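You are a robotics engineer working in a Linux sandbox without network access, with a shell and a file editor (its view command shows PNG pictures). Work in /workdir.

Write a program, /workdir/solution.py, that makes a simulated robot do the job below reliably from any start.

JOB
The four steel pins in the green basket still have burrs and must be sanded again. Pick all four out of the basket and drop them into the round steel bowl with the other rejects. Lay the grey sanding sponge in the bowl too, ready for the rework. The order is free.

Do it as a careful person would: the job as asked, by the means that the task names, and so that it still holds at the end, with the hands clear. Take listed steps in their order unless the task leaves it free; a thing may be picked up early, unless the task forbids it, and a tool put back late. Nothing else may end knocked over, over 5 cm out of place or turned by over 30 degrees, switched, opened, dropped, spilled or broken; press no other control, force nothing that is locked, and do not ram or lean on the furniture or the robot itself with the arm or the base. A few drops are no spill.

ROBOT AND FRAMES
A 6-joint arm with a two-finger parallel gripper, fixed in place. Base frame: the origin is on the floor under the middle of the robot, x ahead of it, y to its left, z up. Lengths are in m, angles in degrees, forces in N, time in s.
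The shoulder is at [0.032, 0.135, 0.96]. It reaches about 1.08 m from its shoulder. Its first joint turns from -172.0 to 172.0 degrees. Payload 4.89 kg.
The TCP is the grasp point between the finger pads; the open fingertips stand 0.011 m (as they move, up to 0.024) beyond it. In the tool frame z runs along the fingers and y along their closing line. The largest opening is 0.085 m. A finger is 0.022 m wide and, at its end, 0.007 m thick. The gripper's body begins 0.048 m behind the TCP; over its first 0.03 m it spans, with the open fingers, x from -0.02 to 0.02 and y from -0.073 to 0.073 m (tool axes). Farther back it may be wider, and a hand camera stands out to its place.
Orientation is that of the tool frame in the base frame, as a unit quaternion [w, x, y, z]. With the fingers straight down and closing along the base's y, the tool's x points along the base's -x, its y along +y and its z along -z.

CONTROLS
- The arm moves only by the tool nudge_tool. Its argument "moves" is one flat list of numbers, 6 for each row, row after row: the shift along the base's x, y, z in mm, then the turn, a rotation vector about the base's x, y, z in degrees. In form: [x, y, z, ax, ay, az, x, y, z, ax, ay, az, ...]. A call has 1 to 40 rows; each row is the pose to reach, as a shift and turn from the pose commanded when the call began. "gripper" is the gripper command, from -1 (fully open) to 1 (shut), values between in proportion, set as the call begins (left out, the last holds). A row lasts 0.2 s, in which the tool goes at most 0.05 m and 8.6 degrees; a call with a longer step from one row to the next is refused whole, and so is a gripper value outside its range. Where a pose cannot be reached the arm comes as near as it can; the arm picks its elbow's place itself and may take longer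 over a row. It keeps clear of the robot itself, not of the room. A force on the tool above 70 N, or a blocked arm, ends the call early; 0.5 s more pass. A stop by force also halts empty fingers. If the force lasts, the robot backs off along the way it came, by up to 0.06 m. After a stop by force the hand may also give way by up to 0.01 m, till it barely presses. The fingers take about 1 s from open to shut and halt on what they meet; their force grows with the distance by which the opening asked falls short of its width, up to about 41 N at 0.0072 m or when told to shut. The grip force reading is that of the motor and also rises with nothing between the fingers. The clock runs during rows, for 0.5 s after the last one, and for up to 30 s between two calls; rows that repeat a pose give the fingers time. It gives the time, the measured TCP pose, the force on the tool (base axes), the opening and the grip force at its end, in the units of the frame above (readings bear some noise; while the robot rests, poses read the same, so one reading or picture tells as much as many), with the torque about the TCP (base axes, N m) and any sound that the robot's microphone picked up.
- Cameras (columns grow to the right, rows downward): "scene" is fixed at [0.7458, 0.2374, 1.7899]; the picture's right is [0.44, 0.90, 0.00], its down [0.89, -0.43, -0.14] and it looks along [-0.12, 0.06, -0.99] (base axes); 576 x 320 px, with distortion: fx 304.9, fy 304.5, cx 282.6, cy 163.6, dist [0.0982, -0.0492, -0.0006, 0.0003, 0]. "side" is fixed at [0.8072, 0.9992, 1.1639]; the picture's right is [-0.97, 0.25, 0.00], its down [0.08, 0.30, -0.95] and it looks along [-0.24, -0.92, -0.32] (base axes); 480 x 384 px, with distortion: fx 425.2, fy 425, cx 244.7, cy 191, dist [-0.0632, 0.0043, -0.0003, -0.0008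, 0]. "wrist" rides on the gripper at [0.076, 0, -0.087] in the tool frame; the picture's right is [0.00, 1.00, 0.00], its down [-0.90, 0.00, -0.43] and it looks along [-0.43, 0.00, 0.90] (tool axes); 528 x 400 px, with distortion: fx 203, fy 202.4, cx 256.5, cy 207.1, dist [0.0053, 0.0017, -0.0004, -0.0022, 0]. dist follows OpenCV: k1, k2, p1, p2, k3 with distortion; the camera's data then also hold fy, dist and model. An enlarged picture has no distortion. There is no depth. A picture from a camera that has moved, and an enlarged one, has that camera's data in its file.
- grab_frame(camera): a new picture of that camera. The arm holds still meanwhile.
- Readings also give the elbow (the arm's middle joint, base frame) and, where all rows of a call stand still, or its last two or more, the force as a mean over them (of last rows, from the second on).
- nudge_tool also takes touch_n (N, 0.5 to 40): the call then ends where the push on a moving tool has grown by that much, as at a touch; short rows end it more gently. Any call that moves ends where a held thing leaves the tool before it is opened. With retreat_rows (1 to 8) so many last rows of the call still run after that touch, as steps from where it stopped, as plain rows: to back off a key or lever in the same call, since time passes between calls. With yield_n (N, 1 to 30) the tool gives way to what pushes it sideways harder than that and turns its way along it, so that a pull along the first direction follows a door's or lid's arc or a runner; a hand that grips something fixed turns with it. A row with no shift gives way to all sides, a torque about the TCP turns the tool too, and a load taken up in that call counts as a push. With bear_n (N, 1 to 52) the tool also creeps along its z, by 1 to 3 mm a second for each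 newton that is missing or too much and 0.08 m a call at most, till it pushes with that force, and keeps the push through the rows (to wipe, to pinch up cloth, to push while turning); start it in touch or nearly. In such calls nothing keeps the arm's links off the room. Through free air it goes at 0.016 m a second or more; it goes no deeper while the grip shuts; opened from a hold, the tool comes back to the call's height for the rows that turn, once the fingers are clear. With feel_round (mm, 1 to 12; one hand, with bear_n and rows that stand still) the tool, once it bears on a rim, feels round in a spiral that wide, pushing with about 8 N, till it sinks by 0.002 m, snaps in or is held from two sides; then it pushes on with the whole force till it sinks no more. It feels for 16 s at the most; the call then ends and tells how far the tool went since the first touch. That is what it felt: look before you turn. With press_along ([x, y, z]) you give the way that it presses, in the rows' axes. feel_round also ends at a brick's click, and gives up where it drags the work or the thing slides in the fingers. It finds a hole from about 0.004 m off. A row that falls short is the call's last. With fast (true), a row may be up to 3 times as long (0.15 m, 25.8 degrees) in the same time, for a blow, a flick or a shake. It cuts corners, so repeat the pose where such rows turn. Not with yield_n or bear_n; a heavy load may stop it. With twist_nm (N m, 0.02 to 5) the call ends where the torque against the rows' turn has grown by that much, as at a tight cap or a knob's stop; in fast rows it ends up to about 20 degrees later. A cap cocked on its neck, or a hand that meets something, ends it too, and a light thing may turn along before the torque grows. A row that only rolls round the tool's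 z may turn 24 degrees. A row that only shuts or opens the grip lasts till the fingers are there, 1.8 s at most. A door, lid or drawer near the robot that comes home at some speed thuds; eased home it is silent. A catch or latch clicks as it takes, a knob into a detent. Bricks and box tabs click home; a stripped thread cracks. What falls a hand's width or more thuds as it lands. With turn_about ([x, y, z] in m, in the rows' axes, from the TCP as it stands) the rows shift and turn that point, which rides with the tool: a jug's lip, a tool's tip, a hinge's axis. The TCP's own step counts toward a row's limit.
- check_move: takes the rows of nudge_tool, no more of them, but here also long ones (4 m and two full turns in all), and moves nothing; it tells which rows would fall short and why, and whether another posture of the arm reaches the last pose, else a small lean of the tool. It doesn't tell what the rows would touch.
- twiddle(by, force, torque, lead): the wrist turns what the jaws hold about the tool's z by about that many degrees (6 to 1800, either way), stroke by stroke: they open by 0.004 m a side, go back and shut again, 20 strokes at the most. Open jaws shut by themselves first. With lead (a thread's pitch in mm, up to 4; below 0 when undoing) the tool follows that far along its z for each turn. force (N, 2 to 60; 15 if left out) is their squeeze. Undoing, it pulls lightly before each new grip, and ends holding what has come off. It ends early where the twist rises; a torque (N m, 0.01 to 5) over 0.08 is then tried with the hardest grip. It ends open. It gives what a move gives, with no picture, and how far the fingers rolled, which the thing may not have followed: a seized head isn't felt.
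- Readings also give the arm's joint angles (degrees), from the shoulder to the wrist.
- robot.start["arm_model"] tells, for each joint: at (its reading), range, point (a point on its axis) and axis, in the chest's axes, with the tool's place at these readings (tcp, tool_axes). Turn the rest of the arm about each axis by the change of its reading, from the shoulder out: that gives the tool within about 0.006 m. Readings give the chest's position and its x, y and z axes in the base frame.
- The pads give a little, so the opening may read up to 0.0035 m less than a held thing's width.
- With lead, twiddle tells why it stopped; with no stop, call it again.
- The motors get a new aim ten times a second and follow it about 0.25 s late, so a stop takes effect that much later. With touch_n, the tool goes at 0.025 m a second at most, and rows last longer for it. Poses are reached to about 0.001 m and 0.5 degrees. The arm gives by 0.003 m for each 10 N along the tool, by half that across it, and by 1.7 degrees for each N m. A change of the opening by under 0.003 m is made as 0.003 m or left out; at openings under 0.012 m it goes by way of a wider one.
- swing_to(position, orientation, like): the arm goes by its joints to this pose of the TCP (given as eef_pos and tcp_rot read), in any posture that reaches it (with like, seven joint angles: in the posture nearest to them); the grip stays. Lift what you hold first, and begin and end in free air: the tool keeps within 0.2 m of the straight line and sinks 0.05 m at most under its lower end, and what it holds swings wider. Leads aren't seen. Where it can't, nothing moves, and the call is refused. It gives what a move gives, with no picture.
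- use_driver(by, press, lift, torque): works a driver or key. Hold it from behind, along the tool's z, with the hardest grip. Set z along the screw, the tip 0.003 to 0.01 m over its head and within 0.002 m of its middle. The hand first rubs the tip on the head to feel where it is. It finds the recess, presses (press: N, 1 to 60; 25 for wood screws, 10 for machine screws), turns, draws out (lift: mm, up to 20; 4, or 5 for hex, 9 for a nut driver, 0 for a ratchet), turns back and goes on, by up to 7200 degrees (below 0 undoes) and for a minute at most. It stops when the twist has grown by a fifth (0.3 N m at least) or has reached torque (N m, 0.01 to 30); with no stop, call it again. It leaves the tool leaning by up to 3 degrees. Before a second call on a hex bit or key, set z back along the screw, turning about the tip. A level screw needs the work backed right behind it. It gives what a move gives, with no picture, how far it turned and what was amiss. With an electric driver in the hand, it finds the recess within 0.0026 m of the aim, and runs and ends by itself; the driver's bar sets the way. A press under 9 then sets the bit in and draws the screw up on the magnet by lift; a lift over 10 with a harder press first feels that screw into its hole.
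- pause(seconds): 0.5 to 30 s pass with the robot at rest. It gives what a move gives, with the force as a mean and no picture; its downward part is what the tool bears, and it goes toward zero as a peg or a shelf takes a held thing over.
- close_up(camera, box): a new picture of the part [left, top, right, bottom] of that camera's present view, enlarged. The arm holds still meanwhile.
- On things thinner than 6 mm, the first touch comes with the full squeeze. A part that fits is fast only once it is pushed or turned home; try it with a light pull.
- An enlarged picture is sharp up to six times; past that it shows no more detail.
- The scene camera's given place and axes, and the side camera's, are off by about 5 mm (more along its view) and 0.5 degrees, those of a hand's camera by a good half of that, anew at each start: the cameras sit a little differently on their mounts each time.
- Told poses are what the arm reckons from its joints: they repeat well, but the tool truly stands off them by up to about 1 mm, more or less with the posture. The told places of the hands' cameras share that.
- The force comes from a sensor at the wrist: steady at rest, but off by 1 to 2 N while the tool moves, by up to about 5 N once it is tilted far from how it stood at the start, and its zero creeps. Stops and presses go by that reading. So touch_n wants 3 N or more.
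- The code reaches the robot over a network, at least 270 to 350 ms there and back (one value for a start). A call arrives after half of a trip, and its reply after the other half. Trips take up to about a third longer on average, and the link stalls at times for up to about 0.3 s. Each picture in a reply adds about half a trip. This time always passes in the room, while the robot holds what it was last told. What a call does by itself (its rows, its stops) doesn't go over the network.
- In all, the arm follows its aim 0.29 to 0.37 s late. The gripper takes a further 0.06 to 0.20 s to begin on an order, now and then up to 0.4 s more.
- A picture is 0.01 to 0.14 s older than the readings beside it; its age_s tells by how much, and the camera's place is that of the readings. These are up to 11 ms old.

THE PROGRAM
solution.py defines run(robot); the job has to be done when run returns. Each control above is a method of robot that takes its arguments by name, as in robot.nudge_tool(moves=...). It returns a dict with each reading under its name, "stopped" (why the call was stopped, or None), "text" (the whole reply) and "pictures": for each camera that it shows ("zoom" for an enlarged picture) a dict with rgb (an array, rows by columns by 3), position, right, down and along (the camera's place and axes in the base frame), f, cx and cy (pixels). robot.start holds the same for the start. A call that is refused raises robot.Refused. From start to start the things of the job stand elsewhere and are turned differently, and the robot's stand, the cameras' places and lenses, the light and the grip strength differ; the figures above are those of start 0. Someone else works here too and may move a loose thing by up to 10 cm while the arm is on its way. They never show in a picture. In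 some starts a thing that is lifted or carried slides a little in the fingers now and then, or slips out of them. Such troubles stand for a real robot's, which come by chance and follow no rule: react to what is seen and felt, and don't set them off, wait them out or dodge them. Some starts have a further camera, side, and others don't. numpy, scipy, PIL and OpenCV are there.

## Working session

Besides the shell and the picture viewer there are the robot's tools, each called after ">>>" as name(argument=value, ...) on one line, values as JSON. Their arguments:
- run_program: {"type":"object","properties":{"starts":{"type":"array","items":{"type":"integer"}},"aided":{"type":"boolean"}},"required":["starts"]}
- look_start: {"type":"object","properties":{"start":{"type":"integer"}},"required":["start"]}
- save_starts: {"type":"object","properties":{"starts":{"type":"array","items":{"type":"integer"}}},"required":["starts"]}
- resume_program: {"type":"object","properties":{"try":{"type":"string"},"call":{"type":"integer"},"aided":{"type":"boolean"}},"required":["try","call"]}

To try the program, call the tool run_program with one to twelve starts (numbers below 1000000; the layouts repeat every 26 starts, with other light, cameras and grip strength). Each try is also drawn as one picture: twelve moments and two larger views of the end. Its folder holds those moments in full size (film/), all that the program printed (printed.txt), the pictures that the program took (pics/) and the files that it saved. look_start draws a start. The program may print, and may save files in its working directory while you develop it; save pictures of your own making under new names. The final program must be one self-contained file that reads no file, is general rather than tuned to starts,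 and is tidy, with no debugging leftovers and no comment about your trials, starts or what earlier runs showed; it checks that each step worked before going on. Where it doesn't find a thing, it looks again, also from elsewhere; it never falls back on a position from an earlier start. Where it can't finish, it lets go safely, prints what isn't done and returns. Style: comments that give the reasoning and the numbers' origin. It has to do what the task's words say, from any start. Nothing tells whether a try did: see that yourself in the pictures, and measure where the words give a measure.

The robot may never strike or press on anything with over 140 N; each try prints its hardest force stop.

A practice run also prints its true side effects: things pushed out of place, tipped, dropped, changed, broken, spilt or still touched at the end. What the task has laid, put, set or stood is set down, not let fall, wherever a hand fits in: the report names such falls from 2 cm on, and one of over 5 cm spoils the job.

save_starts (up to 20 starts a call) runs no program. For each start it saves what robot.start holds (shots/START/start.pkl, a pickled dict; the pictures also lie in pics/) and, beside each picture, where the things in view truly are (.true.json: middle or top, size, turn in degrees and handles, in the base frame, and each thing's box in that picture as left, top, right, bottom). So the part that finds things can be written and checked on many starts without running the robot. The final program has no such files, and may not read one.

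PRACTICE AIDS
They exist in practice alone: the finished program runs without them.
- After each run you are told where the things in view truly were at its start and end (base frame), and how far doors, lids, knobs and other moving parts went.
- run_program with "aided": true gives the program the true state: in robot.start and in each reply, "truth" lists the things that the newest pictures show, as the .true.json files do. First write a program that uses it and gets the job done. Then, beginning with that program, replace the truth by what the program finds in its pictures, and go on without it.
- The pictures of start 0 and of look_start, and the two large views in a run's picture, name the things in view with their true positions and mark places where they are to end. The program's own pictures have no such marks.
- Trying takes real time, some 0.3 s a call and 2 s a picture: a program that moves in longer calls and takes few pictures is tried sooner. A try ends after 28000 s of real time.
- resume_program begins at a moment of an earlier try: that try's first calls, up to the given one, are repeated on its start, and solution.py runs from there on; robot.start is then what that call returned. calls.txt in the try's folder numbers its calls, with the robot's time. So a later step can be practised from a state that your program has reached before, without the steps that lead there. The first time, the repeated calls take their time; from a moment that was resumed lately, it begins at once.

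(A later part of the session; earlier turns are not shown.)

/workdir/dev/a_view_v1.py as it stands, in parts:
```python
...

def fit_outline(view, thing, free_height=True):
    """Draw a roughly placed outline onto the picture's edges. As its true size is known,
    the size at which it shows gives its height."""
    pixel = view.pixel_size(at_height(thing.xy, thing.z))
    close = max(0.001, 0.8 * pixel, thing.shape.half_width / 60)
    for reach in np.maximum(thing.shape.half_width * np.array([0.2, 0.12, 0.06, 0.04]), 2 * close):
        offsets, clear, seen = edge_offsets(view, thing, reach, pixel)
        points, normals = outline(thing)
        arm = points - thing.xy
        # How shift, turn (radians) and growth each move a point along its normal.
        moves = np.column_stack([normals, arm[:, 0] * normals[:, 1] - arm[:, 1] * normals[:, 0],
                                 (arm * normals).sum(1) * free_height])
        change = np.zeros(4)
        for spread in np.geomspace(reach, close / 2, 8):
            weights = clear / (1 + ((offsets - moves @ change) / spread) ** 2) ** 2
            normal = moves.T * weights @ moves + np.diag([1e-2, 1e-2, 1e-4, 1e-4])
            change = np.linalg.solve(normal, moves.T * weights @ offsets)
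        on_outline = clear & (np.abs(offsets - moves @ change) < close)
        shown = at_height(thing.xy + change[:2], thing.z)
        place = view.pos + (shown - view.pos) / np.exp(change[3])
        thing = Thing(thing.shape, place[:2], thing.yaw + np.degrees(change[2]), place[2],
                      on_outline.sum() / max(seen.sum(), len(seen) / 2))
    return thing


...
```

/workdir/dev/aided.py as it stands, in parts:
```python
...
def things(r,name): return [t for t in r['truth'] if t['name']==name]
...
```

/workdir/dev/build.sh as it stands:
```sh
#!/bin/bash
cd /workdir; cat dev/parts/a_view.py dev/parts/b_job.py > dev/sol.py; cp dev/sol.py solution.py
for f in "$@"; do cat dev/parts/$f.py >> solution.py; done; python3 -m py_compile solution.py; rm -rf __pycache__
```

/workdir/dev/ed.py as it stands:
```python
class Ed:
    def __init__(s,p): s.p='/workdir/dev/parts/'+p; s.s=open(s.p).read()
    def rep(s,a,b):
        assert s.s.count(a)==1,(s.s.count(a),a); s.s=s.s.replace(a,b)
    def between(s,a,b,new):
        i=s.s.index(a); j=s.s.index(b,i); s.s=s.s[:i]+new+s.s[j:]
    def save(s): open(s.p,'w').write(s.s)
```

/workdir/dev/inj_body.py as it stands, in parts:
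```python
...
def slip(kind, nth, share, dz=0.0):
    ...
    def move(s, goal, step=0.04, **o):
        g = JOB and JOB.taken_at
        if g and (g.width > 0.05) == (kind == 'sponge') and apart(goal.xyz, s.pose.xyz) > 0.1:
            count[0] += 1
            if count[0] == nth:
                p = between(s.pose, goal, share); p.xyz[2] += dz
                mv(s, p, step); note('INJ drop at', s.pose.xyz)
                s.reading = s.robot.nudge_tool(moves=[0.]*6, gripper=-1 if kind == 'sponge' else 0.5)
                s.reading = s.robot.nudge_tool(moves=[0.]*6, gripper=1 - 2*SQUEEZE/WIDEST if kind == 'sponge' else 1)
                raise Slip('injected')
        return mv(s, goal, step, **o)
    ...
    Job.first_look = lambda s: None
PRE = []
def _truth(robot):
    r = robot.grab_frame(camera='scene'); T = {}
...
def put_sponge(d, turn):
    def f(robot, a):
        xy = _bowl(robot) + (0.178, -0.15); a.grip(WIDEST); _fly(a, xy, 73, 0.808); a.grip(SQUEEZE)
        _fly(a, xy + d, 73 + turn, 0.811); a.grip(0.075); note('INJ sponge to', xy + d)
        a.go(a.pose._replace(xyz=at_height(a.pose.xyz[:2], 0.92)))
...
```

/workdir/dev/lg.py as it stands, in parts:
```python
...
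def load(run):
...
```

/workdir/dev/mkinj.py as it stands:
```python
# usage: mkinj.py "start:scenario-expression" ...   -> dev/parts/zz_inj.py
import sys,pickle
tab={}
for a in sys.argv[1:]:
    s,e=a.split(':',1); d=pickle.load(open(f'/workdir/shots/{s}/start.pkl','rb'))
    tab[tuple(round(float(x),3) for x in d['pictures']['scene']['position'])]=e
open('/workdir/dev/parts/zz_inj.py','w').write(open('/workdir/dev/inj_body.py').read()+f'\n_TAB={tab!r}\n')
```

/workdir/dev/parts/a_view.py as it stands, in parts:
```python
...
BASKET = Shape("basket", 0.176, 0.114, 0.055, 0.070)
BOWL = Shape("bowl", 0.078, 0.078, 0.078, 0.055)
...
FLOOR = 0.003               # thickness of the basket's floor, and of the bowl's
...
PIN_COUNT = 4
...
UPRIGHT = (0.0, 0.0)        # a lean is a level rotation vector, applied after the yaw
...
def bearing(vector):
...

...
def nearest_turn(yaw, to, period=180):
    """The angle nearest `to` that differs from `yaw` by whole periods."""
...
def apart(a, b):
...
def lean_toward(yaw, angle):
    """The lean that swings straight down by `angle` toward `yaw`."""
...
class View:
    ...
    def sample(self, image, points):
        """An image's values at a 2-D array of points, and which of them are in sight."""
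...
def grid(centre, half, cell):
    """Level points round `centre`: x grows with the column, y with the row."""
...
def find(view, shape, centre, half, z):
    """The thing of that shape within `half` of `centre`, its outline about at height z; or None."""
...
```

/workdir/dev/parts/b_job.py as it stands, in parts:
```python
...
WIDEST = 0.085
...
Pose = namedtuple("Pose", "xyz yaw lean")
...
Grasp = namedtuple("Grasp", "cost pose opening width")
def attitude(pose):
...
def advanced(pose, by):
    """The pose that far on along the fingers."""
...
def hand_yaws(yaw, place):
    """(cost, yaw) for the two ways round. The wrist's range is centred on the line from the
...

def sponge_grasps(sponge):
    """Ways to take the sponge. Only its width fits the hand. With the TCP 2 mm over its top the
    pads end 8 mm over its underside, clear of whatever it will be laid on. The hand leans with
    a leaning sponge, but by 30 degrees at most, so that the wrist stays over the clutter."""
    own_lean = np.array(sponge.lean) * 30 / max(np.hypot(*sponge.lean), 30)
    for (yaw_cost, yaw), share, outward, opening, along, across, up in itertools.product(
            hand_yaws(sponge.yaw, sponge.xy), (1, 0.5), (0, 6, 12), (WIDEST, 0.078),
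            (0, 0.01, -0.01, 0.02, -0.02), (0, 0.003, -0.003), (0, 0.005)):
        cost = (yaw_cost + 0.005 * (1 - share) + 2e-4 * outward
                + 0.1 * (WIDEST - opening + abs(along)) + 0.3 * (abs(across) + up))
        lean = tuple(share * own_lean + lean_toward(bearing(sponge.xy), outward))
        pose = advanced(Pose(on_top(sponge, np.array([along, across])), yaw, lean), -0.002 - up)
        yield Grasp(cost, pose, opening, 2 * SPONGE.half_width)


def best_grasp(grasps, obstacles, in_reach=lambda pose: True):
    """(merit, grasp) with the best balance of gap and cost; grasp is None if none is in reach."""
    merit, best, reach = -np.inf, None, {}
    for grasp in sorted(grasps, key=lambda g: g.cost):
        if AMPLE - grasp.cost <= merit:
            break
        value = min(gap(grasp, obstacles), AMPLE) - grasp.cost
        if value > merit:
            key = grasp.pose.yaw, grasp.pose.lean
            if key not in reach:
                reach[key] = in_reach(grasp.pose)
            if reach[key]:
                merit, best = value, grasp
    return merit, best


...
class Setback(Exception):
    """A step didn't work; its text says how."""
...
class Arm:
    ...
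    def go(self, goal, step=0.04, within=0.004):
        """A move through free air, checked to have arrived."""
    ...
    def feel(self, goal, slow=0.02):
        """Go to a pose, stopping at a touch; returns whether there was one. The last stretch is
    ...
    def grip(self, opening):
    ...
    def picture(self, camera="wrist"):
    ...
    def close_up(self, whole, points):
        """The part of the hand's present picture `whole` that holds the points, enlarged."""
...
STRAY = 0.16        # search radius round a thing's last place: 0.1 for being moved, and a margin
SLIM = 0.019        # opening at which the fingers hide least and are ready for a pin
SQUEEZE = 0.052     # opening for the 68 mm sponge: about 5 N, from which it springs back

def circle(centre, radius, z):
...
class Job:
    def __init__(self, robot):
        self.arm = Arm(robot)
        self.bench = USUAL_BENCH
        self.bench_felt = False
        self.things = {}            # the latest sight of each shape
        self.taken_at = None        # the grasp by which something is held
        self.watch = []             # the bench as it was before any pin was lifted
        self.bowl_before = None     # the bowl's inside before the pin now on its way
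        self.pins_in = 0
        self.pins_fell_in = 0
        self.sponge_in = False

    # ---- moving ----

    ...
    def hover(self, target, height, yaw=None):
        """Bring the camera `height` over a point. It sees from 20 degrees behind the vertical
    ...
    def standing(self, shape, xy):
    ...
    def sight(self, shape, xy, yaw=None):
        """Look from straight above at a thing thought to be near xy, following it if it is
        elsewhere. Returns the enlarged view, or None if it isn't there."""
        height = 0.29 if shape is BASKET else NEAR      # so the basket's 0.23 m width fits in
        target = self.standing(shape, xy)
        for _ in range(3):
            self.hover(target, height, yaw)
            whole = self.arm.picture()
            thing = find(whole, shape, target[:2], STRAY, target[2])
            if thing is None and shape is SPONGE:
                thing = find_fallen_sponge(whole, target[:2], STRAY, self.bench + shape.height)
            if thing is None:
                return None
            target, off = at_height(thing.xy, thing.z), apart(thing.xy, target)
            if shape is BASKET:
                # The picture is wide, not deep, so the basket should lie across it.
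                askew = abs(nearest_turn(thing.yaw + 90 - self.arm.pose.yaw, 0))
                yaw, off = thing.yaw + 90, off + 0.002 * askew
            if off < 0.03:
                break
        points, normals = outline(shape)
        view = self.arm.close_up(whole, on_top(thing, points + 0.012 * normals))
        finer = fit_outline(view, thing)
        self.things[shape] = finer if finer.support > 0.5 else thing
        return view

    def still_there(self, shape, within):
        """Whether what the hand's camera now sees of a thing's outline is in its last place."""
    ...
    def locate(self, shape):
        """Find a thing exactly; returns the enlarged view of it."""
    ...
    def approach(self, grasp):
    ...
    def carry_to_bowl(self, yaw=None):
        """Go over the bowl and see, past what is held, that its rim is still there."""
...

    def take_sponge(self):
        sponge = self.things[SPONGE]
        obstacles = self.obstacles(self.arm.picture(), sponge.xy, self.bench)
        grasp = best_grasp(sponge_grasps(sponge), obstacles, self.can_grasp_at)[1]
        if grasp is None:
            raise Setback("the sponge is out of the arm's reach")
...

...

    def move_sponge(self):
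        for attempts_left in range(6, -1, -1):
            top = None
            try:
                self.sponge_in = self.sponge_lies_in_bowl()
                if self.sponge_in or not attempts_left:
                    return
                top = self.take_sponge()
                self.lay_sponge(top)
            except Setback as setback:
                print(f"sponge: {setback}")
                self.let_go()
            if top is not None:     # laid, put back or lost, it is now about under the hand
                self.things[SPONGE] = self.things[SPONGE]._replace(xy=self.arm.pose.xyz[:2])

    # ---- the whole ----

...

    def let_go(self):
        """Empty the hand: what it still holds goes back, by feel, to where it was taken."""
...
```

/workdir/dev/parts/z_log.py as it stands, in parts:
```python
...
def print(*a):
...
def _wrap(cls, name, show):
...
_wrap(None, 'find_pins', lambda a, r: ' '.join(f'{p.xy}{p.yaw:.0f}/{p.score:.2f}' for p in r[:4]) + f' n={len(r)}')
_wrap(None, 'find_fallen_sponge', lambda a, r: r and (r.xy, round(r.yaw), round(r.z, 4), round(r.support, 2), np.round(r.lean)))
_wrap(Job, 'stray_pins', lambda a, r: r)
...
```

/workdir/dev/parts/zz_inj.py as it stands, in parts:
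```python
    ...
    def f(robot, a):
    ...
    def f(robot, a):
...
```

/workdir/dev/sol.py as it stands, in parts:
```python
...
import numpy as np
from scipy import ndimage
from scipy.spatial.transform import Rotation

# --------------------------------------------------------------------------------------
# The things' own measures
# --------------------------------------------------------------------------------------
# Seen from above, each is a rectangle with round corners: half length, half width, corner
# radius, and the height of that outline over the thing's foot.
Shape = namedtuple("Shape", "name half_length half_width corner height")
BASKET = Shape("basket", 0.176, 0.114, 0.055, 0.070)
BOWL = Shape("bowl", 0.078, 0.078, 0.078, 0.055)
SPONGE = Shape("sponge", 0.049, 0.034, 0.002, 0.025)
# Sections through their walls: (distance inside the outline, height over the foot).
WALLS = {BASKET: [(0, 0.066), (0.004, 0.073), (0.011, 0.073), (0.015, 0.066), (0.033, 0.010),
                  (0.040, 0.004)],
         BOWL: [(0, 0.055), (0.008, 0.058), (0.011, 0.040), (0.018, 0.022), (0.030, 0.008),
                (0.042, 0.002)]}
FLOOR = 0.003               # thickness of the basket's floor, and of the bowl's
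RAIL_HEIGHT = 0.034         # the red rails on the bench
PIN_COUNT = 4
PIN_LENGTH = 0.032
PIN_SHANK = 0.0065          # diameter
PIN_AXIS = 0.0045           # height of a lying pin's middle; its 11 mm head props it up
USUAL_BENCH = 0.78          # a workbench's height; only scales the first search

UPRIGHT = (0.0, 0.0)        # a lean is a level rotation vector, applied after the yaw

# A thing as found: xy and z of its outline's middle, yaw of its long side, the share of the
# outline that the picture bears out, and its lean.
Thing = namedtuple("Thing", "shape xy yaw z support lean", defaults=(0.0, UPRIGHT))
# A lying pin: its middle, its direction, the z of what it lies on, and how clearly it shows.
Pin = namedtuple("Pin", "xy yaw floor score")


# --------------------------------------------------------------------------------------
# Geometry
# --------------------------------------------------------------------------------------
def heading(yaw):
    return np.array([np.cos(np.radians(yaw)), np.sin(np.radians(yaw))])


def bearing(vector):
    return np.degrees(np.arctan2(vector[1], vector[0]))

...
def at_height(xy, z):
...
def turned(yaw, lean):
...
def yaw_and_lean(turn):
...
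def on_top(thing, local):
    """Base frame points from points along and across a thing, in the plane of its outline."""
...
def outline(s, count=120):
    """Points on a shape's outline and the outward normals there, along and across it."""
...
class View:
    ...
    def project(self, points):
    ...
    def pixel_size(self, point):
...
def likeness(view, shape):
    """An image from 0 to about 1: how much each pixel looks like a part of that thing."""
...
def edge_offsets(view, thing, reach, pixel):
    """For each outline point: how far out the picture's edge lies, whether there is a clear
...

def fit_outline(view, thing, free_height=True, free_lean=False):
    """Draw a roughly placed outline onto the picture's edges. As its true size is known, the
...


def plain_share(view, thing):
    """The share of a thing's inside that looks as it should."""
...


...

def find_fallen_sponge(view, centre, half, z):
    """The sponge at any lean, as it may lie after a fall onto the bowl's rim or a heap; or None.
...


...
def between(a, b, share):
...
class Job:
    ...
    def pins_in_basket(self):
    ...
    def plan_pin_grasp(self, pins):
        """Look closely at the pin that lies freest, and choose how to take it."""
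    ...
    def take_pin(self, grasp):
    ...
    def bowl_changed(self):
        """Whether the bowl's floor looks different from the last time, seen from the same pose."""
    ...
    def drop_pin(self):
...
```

```bash
cd /workdir/dev && cat > /tmp/e.py <<'E'
import sys; sys.path.insert(0,'/workdir/dev')
from ed import Ed
e=Ed('a_view.py')
e.rep("from scipy import ndimage\n","from scipy import ndimage, optimize\n")
e.between("def fit_outline(","def plain_share(",'''def fit_outline(view, thing, free_height=True):
    """Draw a roughly placed, level outline onto the picture's edges. As its true size is known,
    the size at which it shows gives its height."""
    pixel = view.pixel_size(at_height(thing.xy, thing.z))
    close = max(0.001, 0.8 * pixel, thing.shape.half_width / 60)
    points, normals = outline(thing.shape)
    # How shift, turn (radians) and growth each move a point along its normal.
    moves = np.column_stack([normals, points[:, 0] * normals[:, 1] - points[:, 1] * normals[:, 0],
                             (points * normals).sum(1) * free_height])
    for reach in np.maximum(thing.shape.half_width * np.array([0.2, 0.12, 0.06, 0.04]), 2 * close):
        offsets, clear, seen = edge_offsets(view, thing, reach, pixel)
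        change = np.zeros(4)
        for spread in np.geomspace(reach, close / 2, 8):
            weights = clear / (1 + ((offsets - moves @ change) / spread) ** 2) ** 2
            normal = moves.T * weights @ moves + np.diag([1e-2, 1e-2, 1e-4, 1e-4])
            change = np.linalg.solve(normal, moves.T * weights @ offsets)
        on_outline = clear & (np.abs(offsets - moves @ change) < close)
        place = view.pos + (on_top(thing, change[:2]) - view.pos) / np.exp(change[3])
        thing = Thing(thing.shape, place[:2], thing.yaw + np.degrees(change[2]), place[2],
                      on_outline.sum() / max(seen.sum(), len(seen) / 2))
    return thing


''')
e.between("def find_fallen_sponge(","# --------------------------------------------------------------------------------------\n# Finding pins",'''# --------------------------------------------------------------------------------------
# Finding the sponge after a fall, any way up
# --------------------------------------------------------------------------------------
def pinkness(view):
    logs = np.log(cv2.GaussianBlur(view.rgb, (0, 0), 1.5) + 5)
    return logs[..., 0] + logs[..., 2] - 2 * logs[..., 1]


def sponge_patch(view, pink):
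    """The pixels of the largest patch of the sponge's colour. `pink` is that of its broad face:
    the floor and the bowl's wall have 0.05 less, its foam sides 0.07 more, the rails far more."""
    excess = pinkness(view) - pink
    mask = (excess > -0.025) & (excess < 0.14) & (likeness(view, SPONGE) > 0.3) & (view.blind == 0)
    mask = ndimage.binary_opening(ndimage.binary_closing(mask, iterations=2), iterations=3)
    labels, count = ndimage.label(mask)
    sizes = ndimage.sum_labels(mask, labels, range(count + 1))
    return np.argwhere(mask & (labels == sizes.argmax()))[:, ::-1]


def find_fallen_sponge(views, pink, near):
    """The block whose silhouettes reach as far in all directions as the sponge's patches do, as
    a Thing whose outline is its uppermost face; or None."""
    half = np.array([SPONGE.half_length, SPONGE.half_width, SPONGE.height / 2])
    corners = half * list(itertools.product((-1, 1), repeat=3))
    ways = heading(np.arange(0, 360, 10))
    extents = [(view, (patch @ ways).max(0)) for view in views
               for patch in [sponge_patch(view, pink)] if len(patch)]
    if len(extents) < 2:
        return None

    def misses(place):
        points = place[:3] + Rotation.from_rotvec(place[3:]).apply(corners)
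        return np.concatenate([((view.project(points) @ ways).max(0) - extent) * view.pixel_size(near)
                               for view, extent in extents])

    fit = min((optimize.least_squares(misses, [*near, *turn], loss="cauchy", f_scale=0.002,
                                      x_scale=[0.05] * 3 + [1] * 3)
               for turn in Rotation.create_group("I").as_rotvec()[::2]), key=lambda f: f.cost)
    support = np.mean(np.abs(fit.fun) < 0.004)
    if support < 0.7:
        return None
    axes = Rotation.from_rotvec(fit.x[3:]).as_matrix().T
    top = np.abs(axes[:, 2]).argmax()
    long, short = np.delete(range(3), top)
    up = axes[top] * np.sign(axes[top, 2])
    yaw, lean = yaw_and_lean(Rotation.from_matrix(np.array([axes[long], np.cross(up, axes[long]), up]).T))
    face = SPONGE._replace(half_length=half[long], half_width=half[short], height=2 * half[top])
    middle = fit.x[:3] + half[top] * up
    return Thing(face, middle[:2], yaw, middle[2], support, lean)


''')
e.save()
E
python3 /tmp/e.py && ./build.sh && cat > t7.py <<'E'
import sys,time; sys.path.insert(0,'/workdir/dev')
from lg import *
import sol
from sol import *
from PIL import Image
np.set_printoptions(precision=3,suppress=True)
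def draw(v,pink,t):
    im=np.clip(v.rgb,0,255).astype(np.uint8).copy()
    p=sponge_patch(v,pink); m=np.zeros(im.shape[:2],np.uint8); m[p[:,1],p[:,0]]=1
    cv2.drawContours(im,cv2.findContours(m,cv2.RETR_LIST,cv2.CHAIN_APPROX_NONE)[0],-1,(0,255,255),1)
    if t:
        up=turned(t.yaw,t.lean).apply([0,0,1]); c=on_top(t,np.array([(1,1),(-1,1),(-1,-1),(1,-1)])*[t.shape.half_length,t.shape.half_width])
        a=v.project(c).round().astype(np.int32); b=v.project(c-up*t.shape.height).round().astype(np.int32)
        cv2.polylines(im,[b],True,(255,128,0),1); cv2.polylines(im,[a],True,(255,255,0),1)
    return cv2.resize(im,(440,333))
if __name__=='__main__':
  rows=[]
  for run,n0,ns,near in [('014_start9',156,(167,170,200),(.757,.217,.81)),('014_start10',155,(166,169,199),(.8,.11,.81)),('014_start8',167,(178,179,180),(.81,.235,.81))]:
    L={e['n']:e for e in load(run)}
    pink=np.median(pinkness(view(L[n0]))[165:215,240:275])
    vs=[view(L[n]) for n in ns]; t0=time.time()
    t=find_fallen_sponge(vs,pink,np.array(near)); print(pink,t,time.time()-t0)
    rows.append(np.hstack([draw(v,pink,t) for v in vs]))
  Image.fromarray(np.vstack(rows)).save('/tmp/m.png')
E
python3 t7.py; cd .. && python3 dev/t4.py
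```

```text
0.023014545 Thing(shape=Shape(name='sponge', half_length=np.float64(0.049), half_width=np.float64(0.0125), corner=0.002, height=np.float64(0.068)), xy=array([0.732, 0.199]), yaw=np.float64(-172.70702159188838), z=np.float64(0.8444454892486822), support=np.float64(0.8888888888888888), lean=(np.float64(33.50555857963291), np.float64(6.079875180869708))) 0.8358802795410156
0.046777725 None 0.6427288055419922
-0.0014238358 Thing(shape=Shape(name='sponge', half_length=np.float64(0.049), half_width=np.float64(0.034), corner=0.002, height=np.float64(0.025)), xy=array([0.812, 0.237]), yaw=np.float64(74.31790122179578), z=np.float64(0.8547746362935049), support=np.float64(1.0), lean=(np.float64(0.7848014360000944), np.float64(1.2169733416617767))) 0.7157471179962158
shots/31 bowl rival [-0.01  0.56] 0.82003766 0.7833333333333333 0.84685606 0.85
shots/4 bowl rival [0.06 0.42] 0.7519597 0.6333333333333333 0.82681274 0.8083333333333333
shots/6 sponge rival [1.31 0.14] 0.9358506 0.8522727272727273 0.9958904 1.0
err z score support plain badscore badsup badprod ratio
basket 40
[[  2.51 -16.63   0.58   0.76   1.     0.     0.     0.     0.  ]
 [  6.88  -2.53   0.67   0.9    1.     0.43   0.5    0.21   0.35]
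 [ 13.41  11.89   0.82   0.96   1.     0.7    0.63   0.33   0.55]]
bowl 40
[[  0.06 -18.24   0.73   0.76   1.     0.43   0.3    0.14   0.16]
 [  7.04  -1.14   0.83   0.83   1.     0.54   0.45   0.24   0.33]
 [ 15.49  19.21   0.99   1.     1.     0.82   0.78   0.64   0.89]]
sponge 40
[[  1.01 -27.84   0.96   0.97   0.99   0.     0.     0.     0.  ]
 [  7.69   0.53   0.99   1.     1.     0.65   0.49   0.34   0.35]
 [ 20.07  26.72   1.     1.     1.     0.94   0.85   0.8    0.8 ]]
```

View /tmp/m.png

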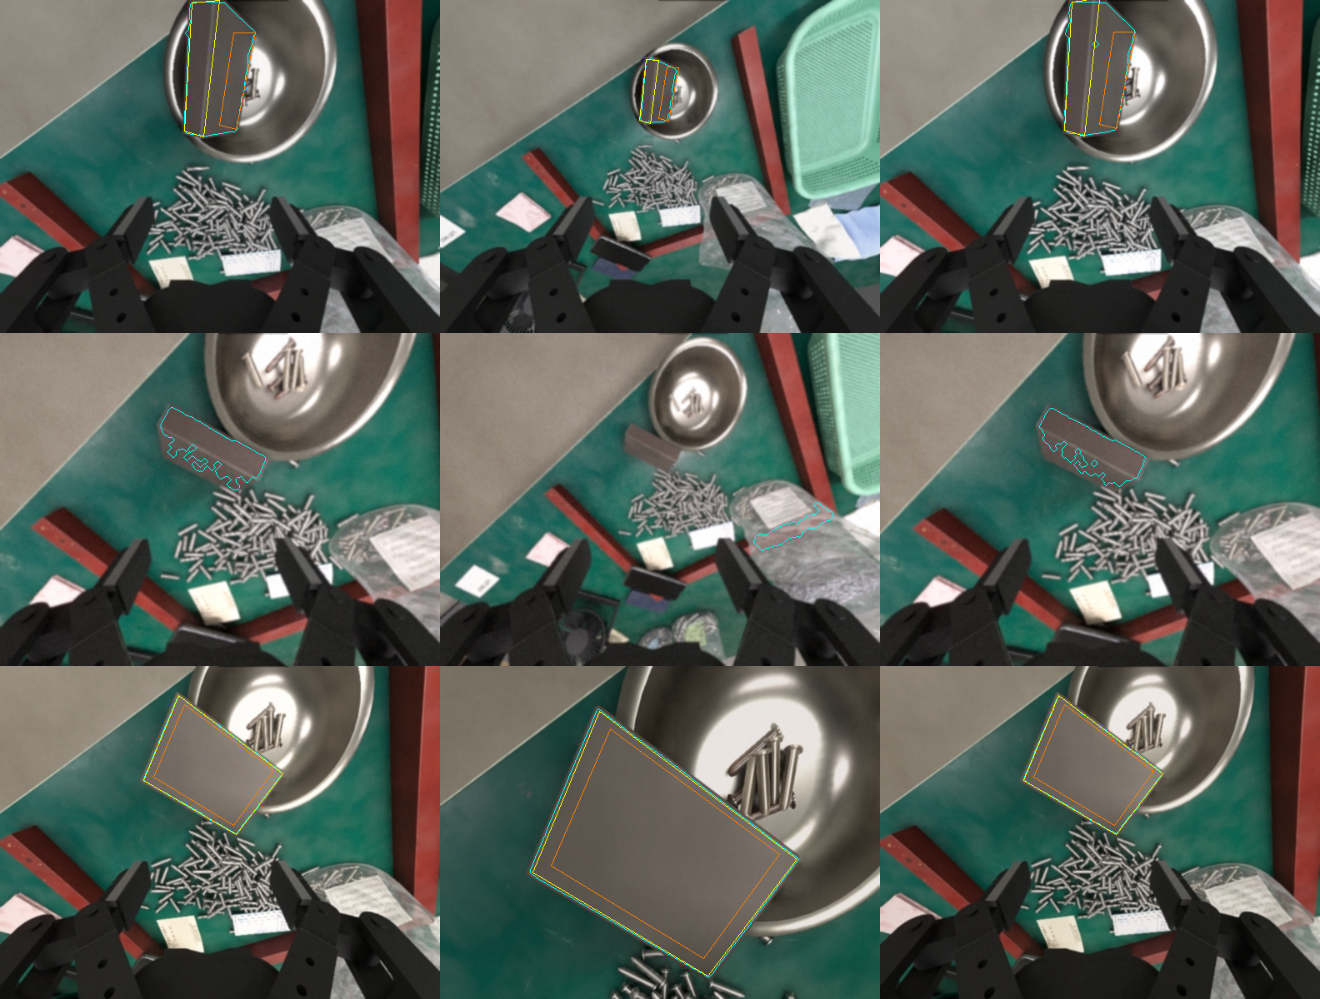

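```bash
cd /workdir/dev && cat > /tmp/e.py <<'E'
import sys; sys.path.insert(0,'/workdir/dev')
from ed import Ed
e=Ed('a_view.py')
e.between("def sponge_patch(","def find_fallen_sponge(",'''def sponge_patch(view, pink, near):
    """The pixels of the largest patch of the sponge's colour within 0.12 of a point, grown to its
    edges. `pink` is that of its broad face: the floor and the bowl's wall have 0.05 less, its
    foam sides 0.07 more, the rails far more."""
    excess = pinkness(view) - pink
    pixels = np.dstack(np.meshgrid(*map(np.arange, excess.shape[::-1])))
    close = np.linalg.norm(pixels - view.project(near), axis=-1) * view.pixel_size(near) < 0.12
    other = (excess < -0.045) | (excess > 0.16) | (view.rgb.mean(-1) > 190) | ~close
    labels, count = ndimage.label(ndimage.binary_opening(
        (excess > -0.02) & (likeness(view, SPONGE) > 0.3) & (view.blind == 0) & ~other, iterations=3))
    if count == 0:
        return np.zeros((0, 2))
    seeds = (labels == 1 + np.bincount(labels.ravel())[1:].argmax()) + 2 * other.astype(np.int32)
    return pixels[cv2.watershed(view.rgb.astype(np.uint8), seeds) == 1]


''')
e.rep("sponge_patch(view, pink)] if","sponge_patch(view, pink, near)] if")
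e.save()

e=Ed('b_job.py')
e.between("def sponge_grasps(","def best_grasp(",'''def sponge_grasps(sponge):
    """Ways to take the sponge by the short way across its uppermost face. With the TCP 2 mm over
    that face the pads end clear of whatever it will be laid on. The hand leans with a leaning
    sponge, but by 30 degrees at most, so that the wrist stays over the clutter."""
    width = 2 * sponge.shape.half_width
    own_lean = np.array(sponge.lean) * 30 / max(np.hypot(*sponge.lean), 30)
    for (yaw_cost, yaw), share, outward, play, along, across, up in itertools.product(
            hand_yaws(sponge.yaw, sponge.xy), (1, 0.5), (0, 6, 12), (0.017, 0.010),
            (0, 0.01, -0.01, 0.02, -0.02), (0, 0.003, -0.003), (0, 0.005)):
        cost = (yaw_cost + 0.005 * (1 - share) + 2e-4 * outward
                + 0.1 * (0.017 - play + abs(along)) + 0.3 * (abs(across) + up))
        lean = tuple(share * own_lean + lean_toward(bearing(sponge.xy), outward))
        pose = advanced(Pose(on_top(sponge, np.array([along, across])), yaw, lean), -0.002 - up)
        yield Grasp(cost, pose, width + play, width)


''')
e.rep("SQUEEZE = 0.052     # opening for the 68 mm sponge: about 5 N, from which it springs back","SQUEEZE = 0.76      # share of its width left to the sponge: about 5 N, from which it springs back")
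e.rep('''        self.sponge_in = False

    # ---- moving''','''        self.sponge_pink = None     # its colour, noted before it is first taken
        self.sponge_in = False

    # ---- moving''')
e.rep('''            if thing is None and shape is SPONGE:
                thing = find_fallen_sponge(whole, target[:2], STRAY, self.bench + shape.height)
''','')
e.between("    def take_sponge(self):","    def move_sponge(self):",'''    def sight_fallen_sponge(self, xy):
        """Look from three sides for the sponge where it may have fallen; returns whether it is there."""
        near = self.standing(SPONGE, xy)
        views = []
        for side in (-90, 180, 90):
            self.hover(near + at_height(0.09 * heading(bearing(xy) + side), 0), 0.3)
            views.append(self.arm.close_up(self.arm.picture(), circle(xy, 0.14, near[2])))
        sponge = find_fallen_sponge(views, self.sponge_pink, near)
        self.things[SPONGE] = sponge or self.things[SPONGE]
        return sponge is not None

    def sponge_lies_in_bowl(self):
        if self.sponge_pink is None or not (self.sight(SPONGE, self.things[SPONGE].xy)
                                            or self.sight_fallen_sponge(self.things[SPONGE].xy)):
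            self.locate(SPONGE)
        sponge, bowl = self.things[SPONGE], self.things[BOWL]
        if apart(sponge.xy, bowl.xy) < 0.1:
            bowl = find(self.arm.picture(), BOWL, bowl.xy, STRAY, bowl.z) or bowl
        # Farther off the middle, or higher, it would be hanging on the rim.
        return apart(sponge.xy, bowl.xy) < 0.022 and sponge.z < bowl.z + 0.008

    def take_sponge(self):
        """Returns the sponge's middle in the tool frame."""
        sponge, view = self.things[SPONGE], self.arm.picture()
        if self.sponge_pink is None:
            face = at_height(grid(sponge.xy, 0.02, 0.002), sponge.z)
            self.sponge_pink = np.median(view.sample(pinkness(view), face)[0])
        obstacles = self.obstacles(view, sponge.xy, self.bench)
        grasp = best_grasp(sponge_grasps(sponge), obstacles, self.can_grasp_at)[1]
        if grasp is None:
            raise Setback("the sponge is out of the arm's reach")
        self.approach(grasp)
        # 8 mm is the play between it and the open fingers.
        if sponge.lean == UPRIGHT and not self.still_there(SPONGE, 0.008):
            raise Setback("the sponge is no longer where it was seen")
        if self.arm.feel(grasp.pose, 0) and self.arm.pose.xyz[2] - grasp.pose.xyz[2] > 0.006:
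            raise Setback("a finger met something beside the sponge")
        self.arm.grip(SQUEEZE * grasp.width)
        if self.arm.reading["gripper_force"] < 1.5:
            self.arm.grip(grasp.opening)
            raise Setback("the fingers closed on nothing")
        self.taken_at = grasp._replace(pose=self.arm.pose)
        top = attitude(self.arm.pose).inv().apply(at_height(sponge.xy, sponge.z) - self.arm.pose.xyz)
        return top + (0, 0, sponge.shape.height / 2)

    def lay_sponge(self, middle):
        held = self.things[SPONGE].shape
        half = np.array([held.half_length + 0.007, held.half_width + 0.004, held.height / 2 + 0.003])
        self.arm.load = middle + half * list(itertools.product((-1, 1), repeat=3))
        self.carry_to_bowl(self.arm.pose.yaw)
        here = self.arm.pose
        if held != SPONGE:      # held on edge, it is leant so far that it tips flat when let go
            here = here._replace(lean=lean_toward(nearest_turn(here.yaw + 90, bearing(here.xyz)), 35))
        xyz = at_height(self.things[BOWL].xy, self.bench + FLOOR + held.height / 2)
        low = here._replace(xyz=xyz - attitude(here).apply(middle))
        self.arm.go(low._replace(xyz=at_height(low.xyz[:2], here.xyz[2])))
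        # Its corners meet the bowl's wall, or its underside the pins, about 2 cm over the floor.
        self.arm.feel(low, 0.04)
        if self.arm.pose.xyz[2] - low.xyz[2] > 0.045:
            raise Setback("the sponge met the bowl's rim")
        self.arm.grip(self.taken_at.width + 0.01)       # frees it, and still fits inside the bowl
        self.taken_at = None

''')
e.between("    def move_sponge(self):","    # ---- the whole",'''    def move_sponge(self):
        for attempts_left in range(6, -1, -1):
            middle = None
            try:
                self.sponge_in = self.sponge_lies_in_bowl()
                if self.sponge_in or not attempts_left:
                    return
                middle = self.take_sponge()
                self.lay_sponge(middle)
            except Setback as setback:
                print(f"sponge: {setback}")
                self.let_go()
            if middle is not None:      # laid, put back or lost, it is now about under the hand
                self.things[SPONGE] = self.things[SPONGE]._replace(xy=self.arm.pose.xyz[:2])

''')
e.save()
s=open('/workdir/dev/inj_body.py').read().replace("1 - 2*SQUEEZE/WIDEST","1 - 2*0.052/WIDEST").replace("a.grip(SQUEEZE)","a.grip(0.052)")
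open('/workdir/dev/inj_body.py','w').write(s)
s=open('/workdir/dev/t7.py').read().replace("def draw(v,pink,t)","def draw(v,pink,t,near)").replace("sponge_patch(v,pink)","sponge_patch(v,pink,np.array(near)).astype(int)").replace("draw(v,pink,t) for","draw(v,pink,t,near) for")
open('/workdir/dev/t7.py','w').write(s)
E
python3 /tmp/e.py && ./build.sh && python3 t7.py | cut -c1-400
```

```text
0.023014545 Thing(shape=Shape(name='sponge', half_length=np.float64(0.049), half_width=np.float64(0.0125), corner=0.002, height=np.float64(0.068)), xy=array([0.73 , 0.214]), yaw=np.float64(6.187621221057199), z=np.float64(0.8396820991196602), support=np.float64(0.8055555555555556), lean=(np.float64(22.383812408851043), np.float64(1.7757052251746053))) 0.7150771617889404
0.046777725 Thing(shape=Shape(name='sponge', half_length=np.float64(0.049), half_width=np.float64(0.0125), corner=0.002, height=np.float64(0.068)), xy=array([0.799, 0.113]), yaw=np.float64(-106.31955643544367), z=np.float64(0.8315093052548316), support=np.float64(0.8425925925925926), lean=(np.float64(-7.38894929253947), np.float64(-11.974686258013135))) 0.9258549213409424
-0.0014238358 Thing(shape=Shape(name='sponge', half_length=np.float64(0.049), half_width=np.float64(0.034), corner=0.002, height=np.float64(0.025)), xy=array([0.812, 0.237]), yaw=np.float64(74.50678382328023), z=np.float64(0.8545407524016294), support=np.float64(0.9814814814814815), lean=(np.float64(1.6088611734305471), np.float64(-0.37441878125824196))) 1.376542329788208
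```

View /tmp/m.png

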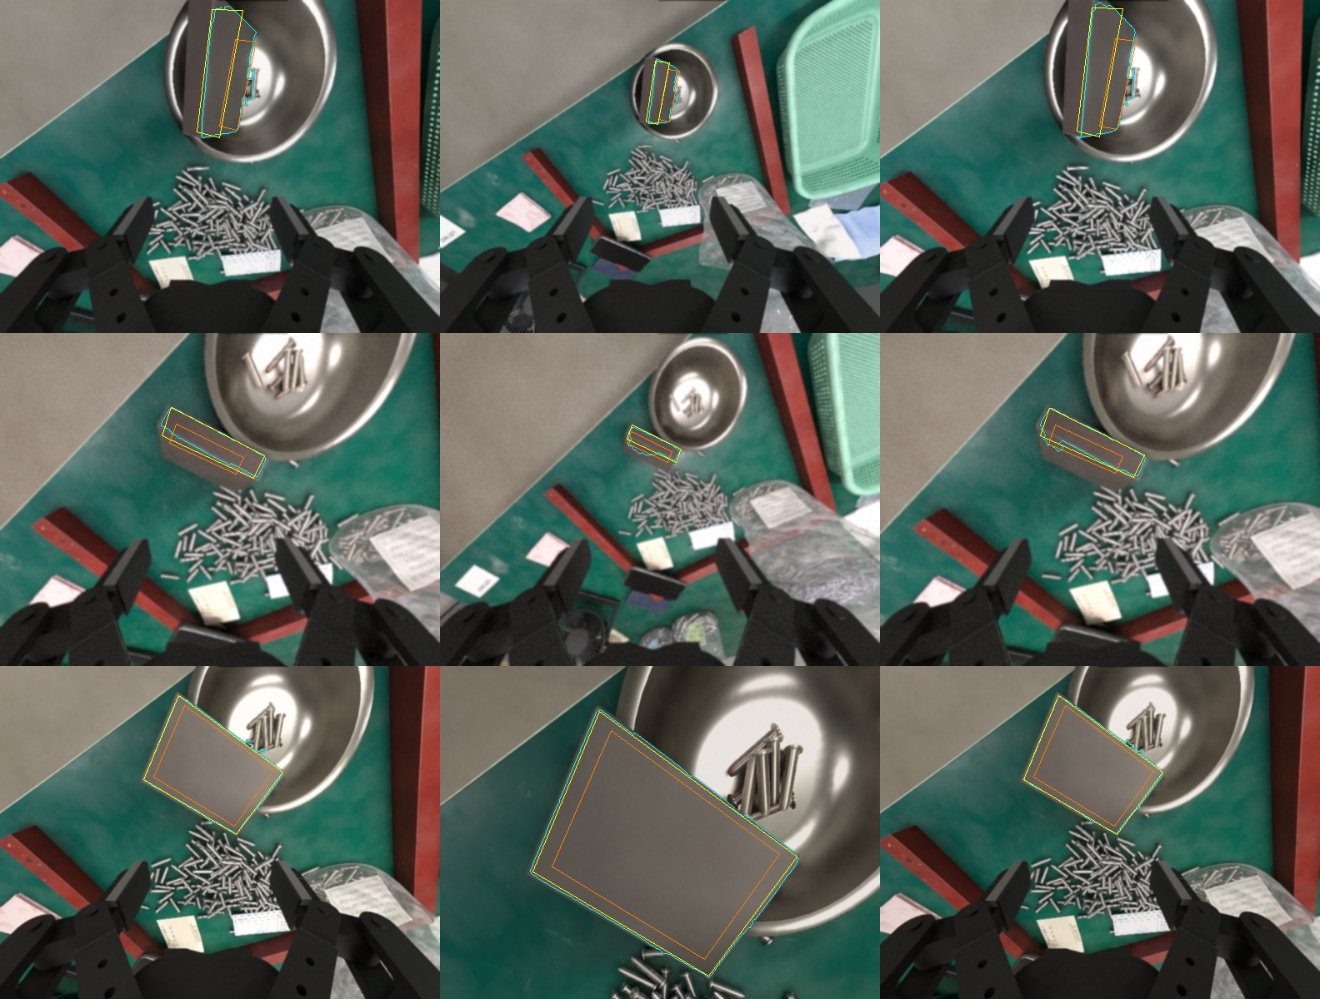

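```bash
cd /workdir/dev && cat > /tmp/e.py <<'E'
import sys; sys.path.insert(0,'/workdir/dev')
from ed import Ed
e=Ed('a_view.py')
e.between("def pinkness(","def find_fallen_sponge(",'''def pinkness(view):
    logs = np.log(view.rgb + 5)
    return ndimage.median_filter(logs[..., 0] + logs[..., 2] - 2 * logs[..., 1], 7)


def sponge_patch(view, pink, near):
    """The pixels of the largest patch of the sponge's colour within 0.12 of a point. `pink` is
    that of its broad face: the floor and the bowl's wall have 0.05 less, its foam sides 0.07
    more, the rails far more."""
    excess = pinkness(view) - pink
    pixels = np.dstack(np.meshgrid(*map(np.arange, excess.shape[::-1])))
    close = np.linalg.norm(pixels - view.project(near), axis=-1) * view.pixel_size(near) < 0.12
    mask = (excess > -0.03) & (excess < 0.14) & (likeness(view, SPONGE) > 0.3) & (view.blind == 0)
    mask = ndimage.binary_opening(ndimage.binary_closing(mask & close, iterations=2), iterations=3)
    labels = ndimage.label(mask)[0]
    return pixels[mask & (labels == np.bincount(labels[mask], minlength=1).argmax())]


''')
e.save()
s=open('/workdir/dev/parts/z_log.py').read()
s=s.replace("_wrap(None, 'find_fallen_sponge', lambda a, r: r and (r.xy,","_wrap(None, 'find_fallen_sponge', lambda a, r: (a[1], a[2], _pk.dump(([v.__dict__ for v in a[0]], a[1], a[2]), open(f'fallen{len(_LOG)}.pkl', 'wb')), r) and r and (r.shape.height, r.xy,")
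open('/workdir/dev/parts/z_log.py','w').write(s)
s=open('/workdir/dev/inj_body.py').read()
s=s.replace("PRE = []\n","""def one_pin():
    global PIN_COUNT
    def f(s):
        s.locate(BASKET); s.bowl_changed(); s.take_pin(s.plan_pin_grasp(s.pins_in_basket())); s.drop_pin()
    Job.move_pins = f; PIN_COUNT = 1
PRE = []
""")
open('/workdir/dev/inj_body.py','w').write(s)
E
python3 /tmp/e.py && python3 mkinj.py "9:one_pin(),slip('sponge',1,0.82)" "10:one_pin(),slip('sponge',1,0.58)" "12:one_pin(),slip('sponge',1,0.52)" "13:one_pin(),slip('sponge',1,0.63)" "14:one_pin(),slip('sponge',1,0.76)" "15:one_pin(),slip('sponge',1,0.9)" && ./build.sh z_log zz_inj && echo ok
```

```text
ok
```

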